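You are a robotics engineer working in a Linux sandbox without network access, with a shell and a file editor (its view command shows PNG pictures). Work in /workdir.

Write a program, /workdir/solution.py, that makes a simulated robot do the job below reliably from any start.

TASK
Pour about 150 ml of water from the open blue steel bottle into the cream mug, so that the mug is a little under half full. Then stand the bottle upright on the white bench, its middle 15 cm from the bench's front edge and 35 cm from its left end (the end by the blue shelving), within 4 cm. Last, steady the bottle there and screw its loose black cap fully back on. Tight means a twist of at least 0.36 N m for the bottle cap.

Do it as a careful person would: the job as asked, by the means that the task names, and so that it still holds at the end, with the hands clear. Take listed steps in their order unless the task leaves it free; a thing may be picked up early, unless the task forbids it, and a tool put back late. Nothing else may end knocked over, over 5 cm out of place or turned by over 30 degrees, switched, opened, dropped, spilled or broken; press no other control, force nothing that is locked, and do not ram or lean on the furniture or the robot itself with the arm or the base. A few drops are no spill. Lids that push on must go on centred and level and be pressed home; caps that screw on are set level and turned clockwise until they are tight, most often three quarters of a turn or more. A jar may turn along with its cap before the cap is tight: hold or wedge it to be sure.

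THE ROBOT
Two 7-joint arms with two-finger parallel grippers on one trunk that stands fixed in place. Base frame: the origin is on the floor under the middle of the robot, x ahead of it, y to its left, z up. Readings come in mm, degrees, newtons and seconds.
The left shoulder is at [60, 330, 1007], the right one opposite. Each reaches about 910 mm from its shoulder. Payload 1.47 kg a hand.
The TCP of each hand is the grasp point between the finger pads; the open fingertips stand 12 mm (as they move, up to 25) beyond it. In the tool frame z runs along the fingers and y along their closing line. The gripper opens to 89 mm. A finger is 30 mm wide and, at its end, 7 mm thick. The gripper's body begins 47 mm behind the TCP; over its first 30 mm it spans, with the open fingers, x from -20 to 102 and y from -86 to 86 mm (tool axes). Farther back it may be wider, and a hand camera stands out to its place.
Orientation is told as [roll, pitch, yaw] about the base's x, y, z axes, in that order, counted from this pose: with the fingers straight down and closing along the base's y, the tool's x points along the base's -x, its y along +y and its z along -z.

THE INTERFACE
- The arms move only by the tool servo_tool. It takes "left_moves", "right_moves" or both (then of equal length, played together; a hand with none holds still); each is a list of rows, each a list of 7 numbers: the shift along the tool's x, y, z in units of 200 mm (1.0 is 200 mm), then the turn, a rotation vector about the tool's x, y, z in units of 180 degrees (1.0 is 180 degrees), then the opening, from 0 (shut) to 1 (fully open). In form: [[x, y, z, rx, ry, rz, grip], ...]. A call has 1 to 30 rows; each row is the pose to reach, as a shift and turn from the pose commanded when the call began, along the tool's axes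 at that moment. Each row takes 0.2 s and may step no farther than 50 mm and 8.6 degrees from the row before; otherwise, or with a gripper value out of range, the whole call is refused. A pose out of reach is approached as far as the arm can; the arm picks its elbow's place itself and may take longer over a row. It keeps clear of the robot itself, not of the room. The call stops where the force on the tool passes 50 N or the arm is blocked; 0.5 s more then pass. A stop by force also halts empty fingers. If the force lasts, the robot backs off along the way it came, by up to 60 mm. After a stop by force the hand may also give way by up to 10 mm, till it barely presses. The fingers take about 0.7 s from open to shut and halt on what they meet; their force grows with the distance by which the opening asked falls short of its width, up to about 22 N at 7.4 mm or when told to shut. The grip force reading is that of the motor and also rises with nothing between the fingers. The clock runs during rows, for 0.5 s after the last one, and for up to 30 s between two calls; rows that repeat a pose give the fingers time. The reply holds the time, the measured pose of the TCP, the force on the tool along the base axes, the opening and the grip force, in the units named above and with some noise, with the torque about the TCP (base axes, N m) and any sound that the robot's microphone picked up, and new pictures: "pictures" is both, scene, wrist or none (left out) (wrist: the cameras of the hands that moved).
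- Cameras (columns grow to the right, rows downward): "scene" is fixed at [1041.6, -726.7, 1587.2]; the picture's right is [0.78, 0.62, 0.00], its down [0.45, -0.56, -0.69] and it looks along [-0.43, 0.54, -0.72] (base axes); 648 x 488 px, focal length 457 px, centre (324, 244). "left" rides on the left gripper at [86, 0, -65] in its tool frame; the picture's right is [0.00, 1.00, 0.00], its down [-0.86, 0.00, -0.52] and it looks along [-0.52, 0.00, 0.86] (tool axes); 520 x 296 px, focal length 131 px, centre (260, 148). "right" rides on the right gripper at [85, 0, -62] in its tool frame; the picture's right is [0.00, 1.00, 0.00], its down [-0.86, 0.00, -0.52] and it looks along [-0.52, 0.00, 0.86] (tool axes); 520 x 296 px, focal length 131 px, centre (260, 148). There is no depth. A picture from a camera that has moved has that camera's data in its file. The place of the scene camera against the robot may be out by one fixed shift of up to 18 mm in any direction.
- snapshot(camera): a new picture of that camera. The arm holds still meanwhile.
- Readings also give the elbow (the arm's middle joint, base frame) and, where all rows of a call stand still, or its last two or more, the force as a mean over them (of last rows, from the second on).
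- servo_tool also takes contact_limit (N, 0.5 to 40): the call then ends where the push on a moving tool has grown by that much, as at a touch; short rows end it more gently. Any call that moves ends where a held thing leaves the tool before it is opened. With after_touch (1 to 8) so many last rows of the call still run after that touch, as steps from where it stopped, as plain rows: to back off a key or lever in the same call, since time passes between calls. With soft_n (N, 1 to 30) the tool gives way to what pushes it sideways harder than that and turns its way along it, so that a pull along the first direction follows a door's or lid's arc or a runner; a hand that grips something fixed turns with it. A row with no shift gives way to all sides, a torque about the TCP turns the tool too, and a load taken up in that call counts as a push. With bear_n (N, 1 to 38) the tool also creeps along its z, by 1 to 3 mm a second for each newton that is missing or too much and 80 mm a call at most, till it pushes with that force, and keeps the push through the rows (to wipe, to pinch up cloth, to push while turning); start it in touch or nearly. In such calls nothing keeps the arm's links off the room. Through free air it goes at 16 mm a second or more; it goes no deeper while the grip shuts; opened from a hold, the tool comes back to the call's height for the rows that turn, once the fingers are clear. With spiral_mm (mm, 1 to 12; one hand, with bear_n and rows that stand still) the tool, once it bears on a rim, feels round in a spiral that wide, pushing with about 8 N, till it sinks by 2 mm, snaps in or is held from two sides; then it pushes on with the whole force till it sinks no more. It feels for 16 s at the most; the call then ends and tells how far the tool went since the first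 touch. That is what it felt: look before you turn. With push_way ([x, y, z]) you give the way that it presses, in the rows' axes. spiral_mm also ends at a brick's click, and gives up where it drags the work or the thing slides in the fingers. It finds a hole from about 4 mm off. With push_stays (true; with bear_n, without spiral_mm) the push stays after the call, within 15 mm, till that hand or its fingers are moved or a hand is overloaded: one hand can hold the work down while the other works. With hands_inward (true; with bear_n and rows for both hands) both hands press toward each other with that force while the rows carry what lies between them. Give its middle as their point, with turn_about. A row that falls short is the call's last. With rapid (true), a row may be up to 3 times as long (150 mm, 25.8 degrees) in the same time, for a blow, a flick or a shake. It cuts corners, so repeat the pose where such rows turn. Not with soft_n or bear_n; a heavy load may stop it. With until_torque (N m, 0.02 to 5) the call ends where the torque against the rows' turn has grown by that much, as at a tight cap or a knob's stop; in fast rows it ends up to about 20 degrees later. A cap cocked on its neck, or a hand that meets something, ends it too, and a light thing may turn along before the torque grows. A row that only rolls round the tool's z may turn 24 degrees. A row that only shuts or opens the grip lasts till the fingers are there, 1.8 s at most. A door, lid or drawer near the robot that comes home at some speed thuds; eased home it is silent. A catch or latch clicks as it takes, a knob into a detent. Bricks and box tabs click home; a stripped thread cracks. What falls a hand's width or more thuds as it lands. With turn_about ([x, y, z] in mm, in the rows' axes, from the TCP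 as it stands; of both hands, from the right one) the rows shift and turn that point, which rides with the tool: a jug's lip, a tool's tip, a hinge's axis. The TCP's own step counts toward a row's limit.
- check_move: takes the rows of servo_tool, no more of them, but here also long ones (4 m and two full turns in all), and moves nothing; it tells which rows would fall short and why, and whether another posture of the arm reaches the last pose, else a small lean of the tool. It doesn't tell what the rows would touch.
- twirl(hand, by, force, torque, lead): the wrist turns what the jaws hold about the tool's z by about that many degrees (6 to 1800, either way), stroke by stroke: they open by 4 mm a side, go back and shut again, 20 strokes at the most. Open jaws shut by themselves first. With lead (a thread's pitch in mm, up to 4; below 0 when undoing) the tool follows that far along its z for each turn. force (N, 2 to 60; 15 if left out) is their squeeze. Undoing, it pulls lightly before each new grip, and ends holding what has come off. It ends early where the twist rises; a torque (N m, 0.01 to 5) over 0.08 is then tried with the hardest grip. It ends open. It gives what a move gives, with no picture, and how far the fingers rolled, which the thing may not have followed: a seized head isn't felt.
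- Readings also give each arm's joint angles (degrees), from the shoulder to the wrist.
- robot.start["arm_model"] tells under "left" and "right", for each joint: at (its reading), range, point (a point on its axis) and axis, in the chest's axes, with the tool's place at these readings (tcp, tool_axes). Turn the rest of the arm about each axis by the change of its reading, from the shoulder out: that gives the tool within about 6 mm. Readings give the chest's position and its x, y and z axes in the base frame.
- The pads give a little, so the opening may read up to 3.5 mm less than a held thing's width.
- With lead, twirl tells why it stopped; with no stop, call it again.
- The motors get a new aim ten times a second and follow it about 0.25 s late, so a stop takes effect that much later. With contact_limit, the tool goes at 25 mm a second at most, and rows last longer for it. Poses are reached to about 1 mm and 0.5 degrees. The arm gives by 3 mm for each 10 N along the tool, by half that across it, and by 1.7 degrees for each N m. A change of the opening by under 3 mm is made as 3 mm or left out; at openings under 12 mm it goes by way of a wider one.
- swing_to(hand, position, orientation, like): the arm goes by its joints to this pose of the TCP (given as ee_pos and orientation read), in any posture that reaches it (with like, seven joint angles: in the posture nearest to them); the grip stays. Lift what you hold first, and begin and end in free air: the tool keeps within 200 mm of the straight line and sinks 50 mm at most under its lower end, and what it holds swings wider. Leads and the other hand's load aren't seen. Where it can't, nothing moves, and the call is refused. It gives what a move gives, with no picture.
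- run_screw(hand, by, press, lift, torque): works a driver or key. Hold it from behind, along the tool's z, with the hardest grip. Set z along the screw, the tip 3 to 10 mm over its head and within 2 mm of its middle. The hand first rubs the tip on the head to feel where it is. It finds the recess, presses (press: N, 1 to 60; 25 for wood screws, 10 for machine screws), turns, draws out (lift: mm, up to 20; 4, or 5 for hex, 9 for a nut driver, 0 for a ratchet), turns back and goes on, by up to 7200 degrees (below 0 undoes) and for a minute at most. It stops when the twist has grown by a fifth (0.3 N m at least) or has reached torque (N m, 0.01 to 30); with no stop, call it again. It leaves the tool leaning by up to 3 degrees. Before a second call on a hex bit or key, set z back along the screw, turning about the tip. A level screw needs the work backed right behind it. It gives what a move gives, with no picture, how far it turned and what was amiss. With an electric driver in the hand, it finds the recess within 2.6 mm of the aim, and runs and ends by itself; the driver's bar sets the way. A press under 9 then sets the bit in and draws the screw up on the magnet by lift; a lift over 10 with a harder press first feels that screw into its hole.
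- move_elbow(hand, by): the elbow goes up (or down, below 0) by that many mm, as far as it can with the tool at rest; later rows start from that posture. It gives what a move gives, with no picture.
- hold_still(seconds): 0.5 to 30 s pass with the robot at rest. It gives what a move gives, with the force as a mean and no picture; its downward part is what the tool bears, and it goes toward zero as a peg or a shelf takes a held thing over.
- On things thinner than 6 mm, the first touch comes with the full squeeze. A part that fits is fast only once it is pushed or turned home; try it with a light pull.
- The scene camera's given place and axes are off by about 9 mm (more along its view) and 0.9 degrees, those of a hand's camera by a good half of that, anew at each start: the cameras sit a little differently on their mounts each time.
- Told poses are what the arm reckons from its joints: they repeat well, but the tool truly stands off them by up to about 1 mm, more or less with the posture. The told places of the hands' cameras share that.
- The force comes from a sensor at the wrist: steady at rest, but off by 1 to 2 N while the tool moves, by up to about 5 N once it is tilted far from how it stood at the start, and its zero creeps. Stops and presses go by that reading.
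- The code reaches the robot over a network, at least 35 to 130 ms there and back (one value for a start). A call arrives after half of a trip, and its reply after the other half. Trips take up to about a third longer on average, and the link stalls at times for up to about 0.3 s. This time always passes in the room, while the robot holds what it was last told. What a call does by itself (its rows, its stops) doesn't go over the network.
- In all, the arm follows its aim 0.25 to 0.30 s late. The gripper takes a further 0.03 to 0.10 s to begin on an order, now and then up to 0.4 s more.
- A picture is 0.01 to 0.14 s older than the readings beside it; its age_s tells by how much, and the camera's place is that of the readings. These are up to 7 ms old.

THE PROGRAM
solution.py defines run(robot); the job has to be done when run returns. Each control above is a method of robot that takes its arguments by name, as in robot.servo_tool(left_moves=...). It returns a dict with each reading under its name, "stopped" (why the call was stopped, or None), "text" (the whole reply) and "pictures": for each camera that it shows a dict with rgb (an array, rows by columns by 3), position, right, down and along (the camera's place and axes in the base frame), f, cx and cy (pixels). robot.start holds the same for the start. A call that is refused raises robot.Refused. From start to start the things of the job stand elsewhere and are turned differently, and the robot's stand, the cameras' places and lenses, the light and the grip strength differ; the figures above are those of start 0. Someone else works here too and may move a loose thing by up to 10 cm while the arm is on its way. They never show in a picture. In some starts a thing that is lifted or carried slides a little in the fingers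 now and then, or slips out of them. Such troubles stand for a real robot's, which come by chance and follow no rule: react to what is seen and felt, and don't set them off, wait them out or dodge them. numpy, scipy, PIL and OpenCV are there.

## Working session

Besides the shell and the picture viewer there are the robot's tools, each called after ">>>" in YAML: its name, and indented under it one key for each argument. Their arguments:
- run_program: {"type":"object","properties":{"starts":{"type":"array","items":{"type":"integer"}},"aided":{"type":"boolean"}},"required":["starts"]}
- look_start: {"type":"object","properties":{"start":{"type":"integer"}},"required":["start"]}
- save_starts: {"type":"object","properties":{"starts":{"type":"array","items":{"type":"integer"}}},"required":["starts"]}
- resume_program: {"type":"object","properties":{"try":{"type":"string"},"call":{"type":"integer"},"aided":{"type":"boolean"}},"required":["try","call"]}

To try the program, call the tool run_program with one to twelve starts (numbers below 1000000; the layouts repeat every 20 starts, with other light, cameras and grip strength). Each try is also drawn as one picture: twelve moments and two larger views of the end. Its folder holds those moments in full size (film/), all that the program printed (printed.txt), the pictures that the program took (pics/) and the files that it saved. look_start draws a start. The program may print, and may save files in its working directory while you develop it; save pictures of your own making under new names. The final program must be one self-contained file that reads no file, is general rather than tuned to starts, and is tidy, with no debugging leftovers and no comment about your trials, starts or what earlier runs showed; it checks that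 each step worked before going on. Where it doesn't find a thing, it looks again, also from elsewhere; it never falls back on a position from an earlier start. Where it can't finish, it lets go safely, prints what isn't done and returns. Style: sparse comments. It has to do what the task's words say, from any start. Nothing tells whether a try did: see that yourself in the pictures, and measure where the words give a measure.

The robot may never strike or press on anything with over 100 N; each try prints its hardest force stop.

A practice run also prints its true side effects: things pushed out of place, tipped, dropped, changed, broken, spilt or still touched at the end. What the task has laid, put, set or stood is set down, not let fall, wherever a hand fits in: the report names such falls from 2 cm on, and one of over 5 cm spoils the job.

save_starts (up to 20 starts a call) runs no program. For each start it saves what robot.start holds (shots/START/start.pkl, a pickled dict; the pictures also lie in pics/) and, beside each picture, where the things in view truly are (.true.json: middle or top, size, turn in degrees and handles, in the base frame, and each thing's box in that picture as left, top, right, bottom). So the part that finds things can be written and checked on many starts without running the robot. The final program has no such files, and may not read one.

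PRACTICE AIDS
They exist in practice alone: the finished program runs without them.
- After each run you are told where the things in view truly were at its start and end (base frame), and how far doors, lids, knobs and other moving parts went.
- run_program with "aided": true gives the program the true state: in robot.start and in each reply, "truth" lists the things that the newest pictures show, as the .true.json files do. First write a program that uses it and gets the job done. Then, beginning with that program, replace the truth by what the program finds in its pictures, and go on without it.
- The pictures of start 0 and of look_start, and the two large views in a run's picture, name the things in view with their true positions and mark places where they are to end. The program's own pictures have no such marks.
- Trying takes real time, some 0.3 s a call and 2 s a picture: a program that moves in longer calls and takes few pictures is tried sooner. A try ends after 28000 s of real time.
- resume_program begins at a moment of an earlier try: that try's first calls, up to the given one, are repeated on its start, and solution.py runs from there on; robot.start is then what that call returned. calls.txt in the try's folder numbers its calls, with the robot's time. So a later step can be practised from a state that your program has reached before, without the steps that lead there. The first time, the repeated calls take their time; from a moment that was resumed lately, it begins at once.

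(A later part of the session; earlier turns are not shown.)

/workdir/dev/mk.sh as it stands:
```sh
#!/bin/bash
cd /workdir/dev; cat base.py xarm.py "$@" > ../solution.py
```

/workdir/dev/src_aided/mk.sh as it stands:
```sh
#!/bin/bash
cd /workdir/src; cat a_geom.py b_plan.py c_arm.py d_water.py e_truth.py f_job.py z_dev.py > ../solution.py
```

>>> run_program:
  starts: [4000,4001,4002,4003,4004,4005,4006,4007,4008,4009,4013,4016]

```text
start 4000: the program ran to its end; ended at 330 s after 242 calls; force stops 0; side effects: none; picture: runs/026_start4000/film.png
truly, at the start (base frame, mm): steel water bottle middle [591.0, -17.0, 866.0], turned 102.0 degrees; mug middle [576.0, -208.0, 807.0], turned -16.0 degrees; white bench front top [635.0, -20.0, 760.0], turned -90.0 degrees
truly, at the end (base frame, mm): steel water bottle middle [651.0, 199.0, 866.0], turned 131.0 degrees; mug middle [576.0, -208.0, 807.0], turned -16.0 degrees; white bench front top [635.0, -20.0, 760.0], turned -90.0 degrees; boot tongue middle [864.0, -283.0, 868.0], turned to -0.0 degrees (shut 0.0, open 75.0); boot upper middle [869.0, -281.0, 827.0], turned -86.0 degrees; pen middle [810.0, -60.0, 765.0], turned -10.0 degrees; bottle cap middle [651.0, 199.0, 968.0], turned -46.0 degrees
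truly, parts that move: detector switch slides from 0 (shut) to 16 (open) mm: 0 at the start, 0 to 0 on the way, 0 at the end; boot tongue turns from 0 (shut) to 75 (open) degrees: -0 at the start, -0 to -0 on the way, -0 at the end; count key slides from 0 (shut) to 6 (open) mm: -0 at the start, -0 to -0 on the way, -0 at the end; zero key slides from 0 (shut) to 6 (open) mm: -0 at the start, -0 to -0 on the way, -0 at the end
Done: about 152 ml poured.

start 4001: the program ran to its end; ended at 360 s after 252 calls; force stops 0; side effects: none; picture: runs/026_start4001/film.png
truly, at the start (base frame, mm): steel water bottle middle [618.0, -125.0, 866.0], turned -135.0 degrees; mug middle [681.0, -431.0, 807.0], turned -3.0 degrees; white bench front top [635.0, -70.0, 760.0], turned -90.0 degrees
truly, at the end (base frame, mm): steel water bottle middle [652.0, 152.0, 866.0], turned -126.0 degrees; mug middle [681.0, -431.0, 807.0], turned -3.0 degrees; white bench front top [635.0, -70.0, 760.0], turned -90.0 degrees; boot tongue middle [864.0, -333.0, 868.0], turned to -0.0 degrees (shut 0.0, open 75.0); count key middle [860.0, -535.0, 816.0], slid to -0.0 (shut 0.0, open 6.0); zero key middle [860.0, -567.0, 816.0], slid to -0.0 (shut 0.0, open 6.0); boot upper middle [868.0, -331.0, 827.0], turned -86.0 degrees
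truly, parts that move: boot tongue turns from 0 (shut) to 75 (open) degrees: -0 at the start, -0 to -0 on the way, -0 at the end; detector switch slides from 0 (shut) to 16 (open) mm: 0 at the start, 0 to 0 on the way, 0 at the end; count key slides from 0 (shut) to 6 (open) mm: -0 at the start, -0 to -0 on the way, -0 at the end; zero key slides from 0 (shut) to 6 (open) mm: -0 at the start, -0 to -0 on the way, -0 at the end
Done: about 162 ml poured.

start 4002: the program ran to its end; ended at 330 s after 245 calls; force stops 0; side effects: none; picture: runs/026_start4002/film.png
truly, at the start (base frame, mm): steel water bottle middle [632.0, 78.0, 866.0], turned -147.0 degrees; mug middle [555.0, -202.0, 807.0], turned -30.0 degrees; white bench front top [585.0, -20.0, 760.0], turned -90.0 degrees; bottle cap middle [520.0, 100.0, 769.0], turned -90.0 degrees
truly, at the end (base frame, mm): steel water bottle middle [599.0, 201.0, 866.0], turned -150.0 degrees; mug middle [555.0, -202.0, 807.0], turned -30.0 degrees; white bench front top [585.0, -20.0, 760.0], turned -90.0 degrees; boot tongue middle [814.0, -283.0, 868.0], turned to -0.0 degrees (shut 0.0, open 75.0); boot upper middle [819.0, -281.0, 827.0], turned -86.0 degrees; bottle cap middle [599.0, 201.0, 968.0], turned -41.0 degrees; pen middle [760.0, -60.0, 765.0], turned -10.0 degrees
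truly, parts that move: detector switch slides from 0 (shut) to 16 (open) mm: 0 at the start, 0 to 0 on the way, 0 at the end; boot tongue turns from 0 (shut) to 75 (open) degrees: -0 at the start, -0 to -0 on the way, -0 at the end; count key slides from 0 (shut) to 6 (open) mm: -0 at the start, -0 to -0 on the way, -0 at the end; zero key slides from 0 (shut) to 6 (open) mm: -0 at the start, -0 to -0 on the way, -0 at the end
Done: about 147 ml poured.

start 4003: the program ran to its end; ended at 355 s after 251 calls; force stops 0; side effects: none; picture: runs/026_start4003/film.png
truly, at the start (base frame, mm): steel water bottle middle [645.0, -23.0, 866.0], turned -150.0 degrees; mug middle [660.0, -174.0, 807.0], turned -39.0 degrees; white bench front top [635.0, -20.0, 760.0], turned -90.0 degrees
truly, at the end (base frame, mm): steel water bottle middle [650.0, 200.0, 866.0], turned -108.0 degrees; mug middle [660.0, -174.0, 807.0], turned -39.0 degrees; white bench front top [635.0, -20.0, 760.0], turned -90.0 degrees; boot tongue middle [864.0, -283.0, 868.0], turned to -0.0 degrees (shut 0.0, open 75.0); boot upper middle [869.0, -281.0, 827.0], turned -86.0 degrees; pen middle [810.0, -60.0, 765.0], turned -10.0 degrees; bottle cap middle [650.0, 200.0, 968.0], turned 9.0 degrees; detector switch middle [868.0, 50.0, 796.0], slid to 0.0 (shut 0.0, open 16.0)
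truly, parts that move: detector switch slides from 0 (shut) to 16 (open) mm: 0 at the start, 0 to 0 on the way, 0 at the end; boot tongue turns from 0 (shut) to 75 (open) degrees: -0 at the start, -0 to -0 on the way, -0 at the end; count key slides from 0 (shut) to 6 (open) mm: -0 at the start, -0 to -0 on the way, -0 at the end; zero key slides from 0 (shut) to 6 (open) mm: -0 at the start, -0 to -0 on the way, -0 at the end
Done: about 163 ml poured.

start 4004: the program ran to its end; ended at 367 s after 254 calls; force stops 0; side effects: none; picture: runs/026_start4004/film.png
truly, at the start (base frame, mm): steel water bottle middle [775.0, -38.0, 866.0], turned -87.0 degrees; mug middle [677.0, -182.0, 807.0], turned 96.0 degrees; white bench front top [685.0, -70.0, 760.0], turned -90.0 degrees; bottle cap middle [620.0, 50.0, 769.0], turned -90.0 degrees
truly, at the end (base frame, mm): steel water bottle middle [700.0, 150.0, 866.0], turned -53.0 degrees; mug middle [677.0, -182.0, 807.0], turned 96.0 degrees; white bench front top [685.0, -70.0, 760.0], turned -90.0 degrees; boot tongue middle [914.0, -333.0, 868.0], turned to -0.0 degrees (shut 0.0, open 75.0); bottle cap middle [700.0, 150.0, 968.0], turned 39.0 degrees; boot upper middle [918.0, -331.0, 827.0], turned -86.0 degrees; pen middle [860.0, -110.0, 765.0], turned -10.0 degrees
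truly, parts that move: detector switch slides from 0 (shut) to 16 (open) mm: 0 at the start, 0 to 0 on the way, 0 at the end; boot tongue turns from 0 (shut) to 75 (open) degrees: -0 at the start, -0 to -0 on the way, -0 at the end; count key slides from 0 (shut) to 6 (open) mm: -0 at the start, -0 to -0 on the way, -0 at the end; zero key slides from 0 (shut) to 6 (open) mm: -0 at the start, -0 to -0 on the way, -0 at the end
Done: about 169 ml poured.

start 4005: the program ran to its end; ended at 380 s after 281 calls; force stops 0; side effects: none; picture: runs/026_start4005/film.png
truly, at the start (base frame, mm): steel water bottle middle [782.0, 44.0, 866.0], turned 179.0 degrees; mug middle [622.0, -129.0, 807.0], turned 29.0 degrees; white bench front top [685.0, -20.0, 760.0], turned -90.0 degrees
truly, at the end (base frame, mm): steel water bottle middle [701.0, 198.0, 866.0], turned -156.0 degrees; mug middle [622.0, -129.0, 807.0], turned 29.0 degrees; white bench front top [685.0, -20.0, 760.0], turned -90.0 degrees; bottle cap middle [701.0, 198.0, 968.0], turned 40.0 degrees; boot tongue middle [914.0, -283.0, 868.0], turned to -0.0 degrees (shut 0.0, open 75.0); pen middle [860.0, -60.0, 765.0], turned -10.0 degrees; boot upper middle [919.0, -281.0, 827.0], turned -86.0 degrees
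truly, parts that move: detector switch slides from 0 (shut) to 16 (open) mm: 0 at the start, 0 to 0 on the way, 0 at the end; boot tongue turns from 0 (shut) to 75 (open) degrees: -0 at the start, -0 to -0 on the way, -0 at the end; count key slides from 0 (shut) to 6 (open) mm: -0 at the start, -0 to -0 on the way, -0 at the end
Done: about 145 ml poured.

start 4006: the program ran to its end; ended at 365 s after 278 calls; force stops 0; side effects: none; picture: runs/026_start4006/film.png
truly, at the start (base frame, mm): steel water bottle middle [564.0, -194.0, 866.0], turned 103.0 degrees; mug middle [666.0, -200.0, 807.0], turned 89.0 degrees; white bench front top [635.0, -70.0, 760.0], turned -90.0 degrees
truly, at the end (base frame, mm): steel water bottle middle [648.0, 152.0, 866.0], turned 127.0 degrees; mug middle [666.0, -200.0, 807.0], turned 89.0 degrees; white bench front top [635.0, -70.0, 760.0], turned -90.0 degrees; boot tongue middle [864.0, -333.0, 868.0], turned to -0.0 degrees (shut 0.0, open 75.0); boot upper middle [868.0, -331.0, 827.0], turned -86.0 degrees; pen middle [810.0, -110.0, 765.0], turned -10.0 degrees; bottle cap middle [648.0, 152.0, 967.0], turned -29.0 degrees; detector switch middle [868.0, 0.0, 796.0], slid to 0.0 (shut 0.0, open 16.0)
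truly, parts that move: boot tongue turns from 0 (shut) to 75 (open) degrees: -0 at the start, -0 to -0 on the way, -0 at the end; detector switch slides from 0 (shut) to 16 (open) mm: 0 at the start, 0 to 0 on the way, 0 at the end; count key slides from 0 (shut) to 6 (open) mm: -0 at the start, -0 to -0 on the way, -0 at the end; zero key slides from 0 (shut) to 6 (open) mm: -0 at the start, -0 to -0 on the way, -0 at the end
Done: about 153 ml poured.

start 4007: the program ran to its end; ended at 340 s after 243 calls; force stops 0; side effects: none; picture: runs/026_start4007/film.png
truly, at the start (base frame, mm): steel water bottle middle [592.0, -77.0, 866.0], turned -163.0 degrees; mug middle [756.0, 98.0, 807.0], turned 71.0 degrees; white bench front top [685.0, 30.0, 760.0], turned -90.0 degrees; bottle cap middle [620.0, 150.0, 769.0], turned -90.0 degrees
truly, at the end (base frame, mm): steel water bottle middle [701.0, 250.0, 866.0], turned -153.0 degrees; mug middle [756.0, 98.0, 807.0], turned 71.0 degrees; white bench front top [685.0, 30.0, 760.0], turned -90.0 degrees; bottle cap middle [701.0, 250.0, 968.0], turned -65.0 degrees; nail brush middle [855.0, 250.0, 777.0], turned -66.0 degrees; sponge middle [858.0, 390.0, 776.0]; sticker backing card middle [865.0, 110.0, 761.0], turned -90.0 degrees; detector test piece middle [890.0, 520.0, 764.0], turned -10.0 degrees; detector switch middle [918.0, 100.0, 796.0], slid to 0.0 (shut 0.0, open 16.0)
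truly, parts that move: boot tongue turns from 0 (shut) to 75 (open) degrees: -0 at the start, -0 to -0 on the way, -0 at the end; detector switch slides from 0 (shut) to 16 (open) mm: 0 at the start, 0 to 0 on the way, 0 at the end
Done: about 153 ml poured.

start 4008: the program ran to its end; ended at 381 s after 279 calls; force stops 0; side effects: none; picture: runs/026_start4008/film.png
truly, at the start (base frame, mm): steel water bottle middle [519.0, 1.0, 866.0], turned -174.0 degrees; mug middle [513.0, -269.0, 807.0], turned -154.0 degrees; white bench front top [585.0, -20.0, 760.0], turned -90.0 degrees; bottle cap middle [520.0, 100.0, 769.0], turned -90.0 degrees
truly, at the end (base frame, mm): steel water bottle middle [599.0, 201.0, 866.0], turned -137.0 degrees; mug middle [513.0, -269.0, 807.0], turned -154.0 degrees; white bench front top [585.0, -20.0, 760.0], turned -90.0 degrees; boot tongue middle [814.0, -283.0, 868.0], turned to -0.0 degrees (shut 0.0, open 75.0); boot upper middle [819.0, -281.0, 827.0], turned -86.0 degrees; bottle cap middle [599.0, 201.0, 968.0], turned -40.0 degrees; pen middle [760.0, -60.0, 765.0], turned -10.0 degrees; count key middle [810.0, -485.0, 816.0], slid to -0.0 (shut 0.0, open 6.0)
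truly, parts that move: detector switch slides from 0 (shut) to 16 (open) mm: 0 at the start, 0 to 0 on the way, 0 at the end; boot tongue turns from 0 (shut) to 75 (open) degrees: -0 at the start, -0 to -0 on the way, -0 at the end; count key slides from 0 (shut) to 6 (open) mm: -0 at the start, -0 to -0 on the way, -0 at the end; zero key slides from 0 (shut) to 6 (open) mm: -0 at the start, -0 to -0 on the way, -0 at the end
Done: about 150 ml poured.

start 4009: the program ran to its end; ended at 621 s after 444 calls; force stops 0; side effects: none; picture: runs/026_start4009/film.png
truly, at the start (base frame, mm): steel water bottle middle [720.0, -141.0, 866.0], turned 74.0 degrees; mug middle [688.0, -435.0, 807.0], turned -142.0 degrees; white bench front top [635.0, -20.0, 760.0], turned -90.0 degrees; bottle cap middle [570.0, 100.0, 769.0], turned -90.0 degrees
truly, at the end (base frame, mm): steel water bottle middle [650.0, 200.0, 866.0], turned 102.0 degrees; mug middle [688.0, -435.0, 807.0], turned -142.0 degrees; white bench front top [635.0, -20.0, 760.0], turned -90.0 degrees; boot tongue middle [864.0, -283.0, 868.0], turned to -0.0 degrees (shut 0.0, open 75.0); count key middle [860.0, -485.0, 816.0], slid to -0.0 (shut 0.0, open 6.0); zero key middle [860.0, -517.0, 816.0], slid to -0.0 (shut 0.0, open 6.0); boot upper middle [869.0, -281.0, 827.0], turned -86.0 degrees; bottle cap middle [650.0, 200.0, 967.0], turned -36.0 degrees
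truly, parts that move: boot tongue turns from 0 (shut) to 75 (open) degrees: -0 at the start, -0 to -0 on the way, -0 at the end; detector switch slides from 0 (shut) to 16 (open) mm: 0 at the start, 0 to 0 on the way, 0 at the end; count key slides from 0 (shut) to 6 (open) mm: -0 at the start, -0 to -0 on the way, -0 at the end; zero key slides from 0 (shut) to 6 (open) mm: -0 at the start, -0 to -0 on the way, -0 at the end
Setback: the left arm was stopped: stopped in row 6 (left hand): the held thing left the tool; the commanded pose is now the measured one.
Done: about 143 ml poured.

start 4013: the program ran to its end; ended at 367 s after 279 calls; force stops 0; side effects: none; picture: runs/026_start4013/film.png
truly, at the start (base frame, mm): steel water bottle middle [633.0, -191.0, 866.0], turned -10.0 degrees; mug middle [509.0, -178.0, 807.0], turned -4.0 degrees; white bench front top [585.0, -70.0, 760.0], turned -90.0 degrees; bottle cap middle [520.0, 50.0, 769.0], turned -90.0 degrees
truly, at the end (base frame, mm): steel water bottle middle [601.0, 150.0, 866.0], turned -20.0 degrees; mug middle [509.0, -178.0, 807.0], turned -4.0 degrees; white bench front top [585.0, -70.0, 760.0], turned -90.0 degrees; bottle cap middle [601.0, 150.0, 968.0], turned 26.0 degrees; boot tongue middle [814.0, -333.0, 868.0], turned to -0.0 degrees (shut 0.0, open 75.0); pen middle [760.0, -110.0, 765.0], turned -10.0 degrees
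truly, parts that move: boot tongue turns from 0 (shut) to 75 (open) degrees: -0 at the start, -0 to -0 on the way, -0 at the end; detector switch slides from 0 (shut) to 16 (open) mm: 0 at the start, 0 to 0 on the way, 0 at the end; count key slides from 0 (shut) to 6 (open) mm: -0 at the start, -0 to -0 on the way, -0 at the end; zero key slides from 0 (shut) to 6 (open) mm: -0 at the start, -0 to -0 on the way, -0 at the end
Done: about 146 ml poured.

start 4016: the program ran to its end; ended at 329 s after 251 calls; force stops 0; side effects: none; picture: runs/026_start4016/film.png
truly, at the start (base frame, mm): steel water bottle middle [334.0, -383.0, 866.0], turned -134.0 degrees; mug middle [142.0, -794.0, 807.0], turned -161.0 degrees; white bench front top [400.0, -428.0, 760.0], turned -135.0 degrees; bottle cap middle [438.0, -297.0, 769.0], turned -135.0 degrees; pen middle [495.0, -580.0, 765.0], turned -55.0 degrees; boot tongue middle [376.0, -776.0, 868.0], turned to -0.0 degrees (shut 0.0, open 75.0)
truly, at the end (base frame, mm): steel water bottle middle [568.0, -282.0, 866.0], turned -95.0 degrees; mug middle [142.0, -794.0, 807.0], turned -161.0 degrees; white bench front top [400.0, -428.0, 760.0], turned -135.0 degrees; count key middle [230.0, -916.0, 816.0], slid to -0.0 (shut 0.0, open 6.0); zero key middle [207.0, -938.0, 816.0], slid to -0.0 (shut 0.0, open 6.0); boot tongue middle [376.0, -776.0, 868.0], turned to -0.0 degrees (shut 0.0, open 75.0); boot upper middle [381.0, -777.0, 827.0], turned -131.0 degrees
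truly, parts that move: boot tongue turns from 0 (shut) to 75 (open) degrees: -0 at the start, -0 to -0 on the way, -0 at the end; detector switch slides from 0 (shut) to 16 (open) mm: 0 at the start, 0 to 0 on the way, 0 at the end; count key slides from 0 (shut) to 6 (open) mm: -0 at the start, -0 to -0 on the way, -0 at the end; zero key slides from 0 (shut) to 6 (open) mm: -0 at the start, -0 to -0 on the way, -0 at the end; boot tongue turns from 0 (shut) to 75 (open) degrees: -0 at the start, -0 to -0 on the way, -0 at the end; boot tongue turns from 0 (shut) to 75 (open) degrees: -0 at the start, -0 to -0 on the way, -0 at the end
Done: about 149 ml poured.
```

```bash
cd /workdir/runs; for d in 026_*; do echo ${d: -4} $(grep "gauged\|^poured" $d/notes.txt | sed 's/gauged//; s/poured/=>/; s/rate \([0-9.]*\).*/r\1/' | tr -s ' ' | tr '\n' '|'); done; cd ../dev; python3 m2.py 026 2>&1 | tail -13; grep -h "inside" ../runs/026*/notes.txt | tr '\n' ' '; grep -v "find\|swung\|held\|water" ../runs/026_start4009/notes.txt | sed -n '9,40p' | cut -c1-140
```

```text
4000 108.86 [118.07 120.48] 71.57| 151.4 [151.66 152.06] 79.71|=> 151.66 fill 328.14 r0.52|
4001 116.4 [107.98 107.53] 72.28| 147.69 [162.86 161.77] 81.21|=> 161.77 fill 305.6 r0.7|
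4002 123.54 [120.92 119.84] 72.15| 149.58 [146.78 145.72] 79.4|=> 146.78 fill 336.9 r0.54|
4003 118.02 [113.05 112.63] 70.84| 150.19 [162.86 162.78] 81.39|=> 162.78 fill 306.03 r0.7|
4004 127.44 [121.03 120.39] 71.15| 150.42 [169.7 168.97] 82.38|=> 168.97 fill 297.93 r0.74|
4005 118.67 [127.69 128.08] 71.92| 148.05 [140.89 139.85] 80.25| 148.63 [144.36 145.33] 82.2|=> 145.33 fill 311.06 r0.66|
4006 127.99 [135.89 134.44] 71.06| 148.49 [136.76 136.1 ] 80.27| 148.69 [153.44 155.91] 83.06|=> 153.44 fill 306.42 r0.74|
4007 138.23 [138.28 138.33] 70.61| 149.62 [153.02 152.76] 82.84|=> 152.76 fill 304.27 r0.71|
4008 123.72 [132.22 134.19] 71.02| 147.73 [133.79 135.21] 80.34| 149.12 [150.05 151.43] 82.69|=> 150.05 fill 304.15 r0.7|
4009 130.46 [138.67 nan] 71.1| 153.54 [142.91 143.42] 79.95|=> 143.42 fill 313.43 r0.74|
4013 114.38 [131.18 130.96] 71.3| 150.62 [139.88 140.25] 80.05| 150.14 [146.02 145.33] 82.47|=> 146.02 fill 309.53 r0.69|
4016 120.38 [126.22 126.66] 71.23| 147.61 [149.46 150.6 ] 80.76|=> 149.46 fill 323.23 r0.55|
026_start4000 [44.81 35.25  0.23] [['151.66', '328.14', '0.52']]
026_start4001 [47.99 36.05  0.21] [['161.77', '305.6', '0.7']]
026_start4002 [44.07 36.11  0.32] [['146.78', '336.9', '0.54']]
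026_start4003 [48.46 35.94  0.12] [['162.78', '306.03', '0.7']]
026_start4004 [51.61 36.19  0.22] [['168.97', '297.93', '0.74']]
026_start4005 [44.39 35.44  0.32] [['145.33', '311.06', '0.66']]
026_start4006 [47.23 35.94  0.21] [['153.44', '306.42', '0.74']]
026_start4007 None [['152.76', '304.27', '0.71']]
026_start4008 [46.13 35.06  0.37] [['150.05', '304.15', '0.7']]
026_start4009 [42.33 35.68  0.24] [['143.42', '313.43', '0.74']]
026_start4013 [43.43 35.92  0.29] [['146.02', '309.53', '0.69']]
026_start4016 [44.8  36.09  0.18] [['149.46', '323.23', '0.55']]
   inside -1.0575464 -1.0443922 -2.0510778    inside -0.92659307 -0.9398589 -2.0915134    inside -1.0124741 -1.0000743 -2.1698189    inside -1.4696862 -1.3937795 -1.6579942    inside -1.2558112 -1.324049 -1.7601755    inside -1.5978985 -1.5318738 -1.7037251    inside -1.0272282 -1.0182556 -2.1990857    inside -0.86135113 -0.9396817 -1.9935693    inside -0.9678749 -0.9868135 -2.099266    inside -1.2781333 -1.2637042 -1.6286713    inside -1.4467413 -1.5611752 -1.8175857    inside -0.9925528 -0.9103809 -1.6784729    inside -2.2487843 -2.2803583 -1.6055024    inside -1.1367966 -1.1549187 -1.8670169 to mug 0.68 -1.0 -88.9 [ 562.77 -428.83 1007.59]
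   gauged 130.46 [138.67    nan] 71.1
   gauged 153.54 [142.91 143.42] 79.95
poured 143.42 fill 313.43 rate 0.74 190.7
to stand 0.1 -3.05 [650.37 200.82 918.26]
down [650.25 201.26 760.77] 209.1
   costs [('left', 0.43)]
cap left 0.48 [-33.27 -18.29  48.05 106.67  13.53  85.91  12.31] 90.0
   inside -1.2781333 -1.2637042 -1.6286713
steady 0.27 -3.06 [ 85.76  37.79 -34.86  83.26 -86.04  54.4  120.01]
neck 0.04 -155.03 [[-17.87  31.93  42.76  77.98 -21.51  78.3   49.79]]
tour left 5
tour right 5
bench [500.83 550.61 760.  ] -0.11 99 [0.24 0.25 0.03]
   costs [('left', 0.25), ('right', 0.31)]
take left 0.25 62.53 [ 34.35  34.19  17.05  83.85 -88.41 113.01 118.95]
weight 3.58 [3.98, 4.04, 4.15] 0.48
to stand 0.04 57.17 [649.45 139.4  913.5 ]
down [650.26 140.52 760.34] 390.0
   costs [('left', 0.34), ('right', 2.87)]
cap left 0.34 [ 58.22 -15.19 -44.03 105.93 -10.53  85.2   76.1 ] 90.0
   inside -1.4467413 -1.5611752 -1.8175857
   costs [('left', 0.2), ('right', 0.3)]
take left 0.2 57.18 [ 77.98  42.69 -42.12  80.78 -60.77  89.54 112.25]
weight 3.49 [4.03, 3.96, 3.98] 0.5
to stand 0.04 62.6 [649.39 198.84 913.07]
down [650.62 200.72 759.86] 485.2
   costs [('left', 0.71)]
cap left 0.71 [ 34.34 -21.75 -24.1  114.48  -8.73  85.59 112.45] 90.0
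   inside -0.9925528 -0.9103809 -1.6784729
steady 0.37 -3.09 [  35.87   38.55   38.14   84.66 -118.58   82.26  114.77]
neck 0.03 -119.63 [[ 26.34  27.44 -19.    77.88   8.89  76.14  67.57]]
```

```bash
cd /workdir/runs; for s in 4004 4006; do echo $s; grep "^weight" 026_start$s/notes.txt; awk '$2=="weigh" && $4>72 {printf "%.1f:%.1f/%.2f/%.0f ", $3,$4,$5,$6} $2=="move" && $5<60 && $4>60 {printf "\n"}' 026_start$s/pour.txt; echo; done; grep -h "^weight" 026*/notes.txt | awk '{printf "%s ", $2}'; cat ../dev/w8.py | head -40
```

```text
4004
weight 4.86 [4.69, 4.6, 4.93] -0.12
123.8:73.5/4.75/0 125.8:77.2/4.35/0 127.8:80.8/4.11/4 128.9:80.8/4.09/4 131.1:83.5/4.23/14 132.2:83.5/4.17/19 134.3:84.9/4.32/23 135.4:84.9/4.23/33 137.4:86.3/3.69/58 138.6:86.3/3.55/73 139.7:86.3/3.49/81 141.7:87.5/3.99/88 142.8:87.5/3.89/97 143.8:87.5/3.85/101 144.9:87.5/3.79/106 146.1:87.5/3.74/110 147.2:87.5/3.71/113 148.2:87.5/3.71/114 149.3:87.5/3.72/115 150.6:87.5/3.72/117 151.7:87.5/3.68/119 152.8:87.5/3.70/121 153.8:87.5/3.70/122 154.9:87.5/3.69/124 
174.4:72.5/3.29/121 178.8:82.3/3.16/121 180.8:81.4/3.36/121 182.8:82.3/3.38/121 185.1:81.6/3.19/121 187.2:84.7/3.21/121 189.2:88.3/3.54/125 190.3:88.3/3.47/128 192.3:89.9/2.89/139 193.4:89.9/2.82/146 196.8:82.1/2.74/150 198.8:81.5/3.13/150 200.7:82.4/2.62/150 202.7:81.5/3.07/150 

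4006
weight 4.88 [4.89, 5.0, 5.04] 0.1
115.2:73.4/5.02/0 117.0:76.9/5.04/0 118.8:80.6/4.96/1 120.8:83.5/4.81/12 121.8:83.5/4.78/13 123.5:85.0/4.80/21 124.7:85.0/4.69/34 126.5:86.4/4.61/45 127.5:86.4/4.48/58 128.6:86.4/4.41/67 130.3:87.4/4.29/79 131.4:87.4/4.22/87 133.2:88.6/3.85/106 134.3:88.6/3.75/116 135.3:88.6/3.70/123 
156.3:80.3/3.84/135 158.2:79.5/3.70/135 159.9:80.3/3.78/135 161.8:79.0/3.69/135 163.7:82.5/3.80/135 165.4:86.1/3.71/136 167.2:87.8/3.82/140 168.3:87.8/3.80/143 169.3:87.8/3.85/145 170.4:87.8/3.84/146 171.4:87.8/3.84/147 172.6:87.8/3.85/148 175.6:80.1/3.81/149 177.3:79.4/3.82/148 179.2:80.2/3.72/148 181.1:79.4/3.71/148 
189.9:72.9/3.67/137 193.9:83.1/3.82/136 195.8:81.8/3.84/136 197.7:83.1/3.68/136 199.4:82.1/3.71/136 201.2:85.6/3.92/136 203.1:89.1/3.75/142 204.2:89.1/3.69/147 206.9:83.1/3.66/149 208.8:81.9/3.65/149 210.6:83.3/3.49/149 212.3:82.0/3.63/149 

4.79 4.65 4.68 4.92 4.86 4.73 4.88 4.96 4.89 4.87 3.58 3.49 4.84 4.85 from see import *
import collections
S=collections.defaultdict(list); ims=[]
for d in good():
    r=tuned(d); b=true_bench(r); r.views(('tour',))
    for k,v in enumerate(r.views(('tilted',))):
        p,R=v.tool; t=v.e['known'][NAMES['bottle']]; c=R.T@(np.array(t['centre'])-p)-106.5*X
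        f=held_bottle(v); w=v.behind(SHAPES['bottle'].balls(f.foot,f.frame)); t=true_foot(v.e,'mug'); g=find_thing(SHAPES['mug'],[w],b,t)
        S[k].append([np.degrees(np.arccos(R[2,0])),g.score,g.support,g.seen,apart(g.foot,t),g.found,f.found,f.score,f.support,f.grip_foot[0]-c[0]])
        if len(ims)<9: ims.append(draw(w,SHAPES['mug'],g,4,1))
for k,a in S.items(): print(k,len(a)); print(np.percentile(a,(0,10,50,90,100),axis=0))
sheet(ims,3)
```

```bash
cd /workdir; ls; ls src dev runs | head -150; wc -l src/*.py
```

```text
dev
pics
runs
shots
solution.py
src
start0
dev:
base.py
c1.py
c2.py
c3.py
dbg.py
e1.py
e2.py
e3.py
e4.py
e5.py
e6.py
e7.py
e8.py
ed.py
f1.py
f2.py
fake.py
fk.sh
fuzz.py
fuzz_more.py
l1.py
l2.py
l3.py
lay.py
logs.py
m1.py
m2.py
mk.sh
p1.py
p10.py
p11.py
p12.py
p13.py
p2.py
p3.py
p4.py
p5.py
p6.py
p7.py
p8.py
p9.py
pl1.py
pl2.py
plan.py
q1.py
q2.py
q3.py
q4.py
s1.py
s2.py
see.py
src_aided
t1.py
t2.py
t3.py
t4.py
t5.py
tr.py
u1.py
u2.py
v1.py
v2.py
v3.py
v4.py
v5.py
v6.py
w1.py
w2.py
w3.py
w4.py
w5.py
w6.py
w7.py
w8.py
x1.py
x2.py
x3.py
x4.py
xarm.py

runs:
002_start16
003_start0
004_start0
005_start0
006_start0
007_start0
008_start0
009_start0
010_start0
011_start0
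011_start1
012_start10
012_start11
012_start12
012_start13
012_start2
012_start3
012_start4
012_start5
012_start6
012_start7
012_start8
012_start9
013_start3
014_start112
014_start14
014_start15
014_start16
014_start17
014_start18
014_start19
014_start23
014_start230
014_start336
014_start45
014_start67
015_start0
015_start10
016_start0
017_start0
018_start0
019_start1001
019_start1002
019_start1003
019_start1004
019_start1005
019_start1006
019_start1007
019_start1008
019_start1009
019_start1010
019_start1011
019_start1016
021_start1001
021_start1004
021_start1012
021_start1013
021_start1014
021_start1015
021_start1017
021_start1018
021_start1019
021_start1020
021_start1021
021_start1024
022_start3000
022_start3001
022_start3002
  221 src/a_geom.py
  146 src/b_plan.py
  131 src/c_arm.py
   82 src/d_water.py
  497 src/e_see.py
  701 src/f_job.py
   21 src/x_flip.py
   20 src/x_sw.py
   94 src/y_faults.py
   57 src/z_dev.py
 1970 total
```

```bash
cd /workdir/src; cat d_water.py; cat mk.sh
```

```text
# ---------------------------------------------------------------- the water

class Water:
    """How much is in the mug, from weighing the bottle and from the flow that its shape allows at each tilt.

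    Each hypothesis is a first fill and a flow factor. The force sensor's zero creeps, jumps a
    little with each move and depends on the tilt; a Kalman filter follows that under every hypothesis.
    """
    EMPTY_N, N_PER_ML = 1.6, 0.00981
    FLOW = 0.46                  # ml/s at 1 mm of head over the lip
    CREEP, JUMP, SLOPE, BEND, NOISE = 0.015, 0.12, 0.02, 0.0003, 0.025
    HEADS = np.arange(0.0, 36.0)

    def __init__(self, weight, time, before):
        fill, factor = np.meshgrid(np.arange(-150.0, 151.0, 2.0), np.linspace(-0.5, 0.5, 7))
        self.score = -0.5 * ((fill / 40) ** 2 + (factor / 0.25) ** 2).ravel()
        self.fill = (fill.ravel() + (weight - self.EMPTY_N) / self.N_PER_ML).clip(0)
        self.rate = self.FLOW * np.exp(factor.ravel())
        self.level, self.time, self.extra = self.fill.copy(), time, before
        self.offsets = np.zeros((len(self.fill), 4))
        self.offsets[:, 0] = -self.N_PER_ML * self.level
        self.cov = np.diag([10.0, self.JUMP, self.SLOPE, self.BEND]) ** 2

    @classmethod
    def holds(cls, tilt, heads):
        """The volume in the bottle when the water stands so many mm over its lip."""
        z = np.arange(4.0, BOTTLE_H, 2.0)
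        radius = np.interp(z, (150, 188), (34.0, LIP_R))
        s, c = math.sin(math.radians(tilt)), math.cos(math.radians(tilt))
        x = np.clip((np.asarray(heads)[..., None] - LIP_R * s + (BOTTLE_H - z) * c) / s / radius, -1, 1)
        return np.sum(radius ** 2 * (np.pi / 2 + np.arcsin(x) + x * np.sqrt(1 - x * x)), axis=-1) / 500

    def flow(self, tilt):
        return self.rate * np.interp(self.level, self.holds(tilt, self.HEADS), self.HEADS) ** 1.5

    def run(self, until, tilt, to_tilt=None):
        """Let the water run up to a time, at a steady or evenly changing tilt."""
        span = max(until - self.time, 0.0)
        count = max(1, math.ceil(span / 0.1))
        for share in (np.arange(count) + 0.5) / count:
            now = tilt if to_tilt is None else tilt + share * (to_tilt - tilt)
            self.level = (self.level - self.flow(max(now, 5.0)) * span / count).clip(0)
        self.time += span
        self.cov[0, 0] += self.CREEP ** 2 * span

    def moved(self):
        self.offsets[:, 1] = self.cov[1] = self.cov[:, 1] = 0
        self.cov[1, 1] = self.JUMP ** 2

    def weighed(self, load, tilt):
        terms = np.array([1, 1, tilt - 75, (tilt - 75) ** 2])
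        miss = load - self.N_PER_ML * self.level - self.offsets @ terms
        spread = terms @ self.cov @ terms + self.NOISE ** 2
        gain = self.cov @ terms / spread
        self.score -= 5 * np.log1p(miss ** 2 / spread / 9)
        self.offsets += miss[:, None] * gain
        self.cov -= np.outer(gain, gain) * spread

    def gauged(self, volumes):
        """Take in what was seen in the mug; the weighings only decide between sights that disagree."""
        seen = [volume for volume in volumes if volume is not None and abs(volume - self.poured) < 45]
        if seen and self.poured > 40:
            volume = np.median([*seen, self.poured])
            self.score -= 0.5 * ((self.extra + self.fill - self.level - volume) / 3) ** 2
            self.extra += volume - self.poured

    def mean(self, values):
        return float(np.average(values, weights=np.exp(self.score - self.score.max())))

    @property
    def poured(self):
        return self.extra + self.mean(self.fill - self.level)

    def tilt_for(self, flow, caution):
        """The tilt that gives this flow, should there be caution deviations more water than thought."""
        level = self.mean(self.level)
        level += caution * math.sqrt(self.mean((self.level - level) ** 2))
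        head = (flow / self.mean(self.rate)) ** (2 / 3)
        tilts = np.arange(116.0, 40.0, -2.0)
        return float(np.interp(level, [self.holds(t, head) for t in tilts], tilts))

#!/bin/bash
# mk.sh dev | faults | final
cd /workdir/src
if [ "$1" = final ]; then cat a_geom.py b_plan.py c_arm.py d_water.py e_see.py f_job.py | grep -v '^\s*note(' > ../solution.py
elif [ "$1" = faults ]; then cat a_geom.py b_plan.py c_arm.py d_water.py e_see.py f_job.py z_dev.py y_faults.py > ../solution.py
else cat a_geom.py b_plan.py c_arm.py d_water.py e_see.py f_job.py z_dev.py > ../solution.py; fi
```

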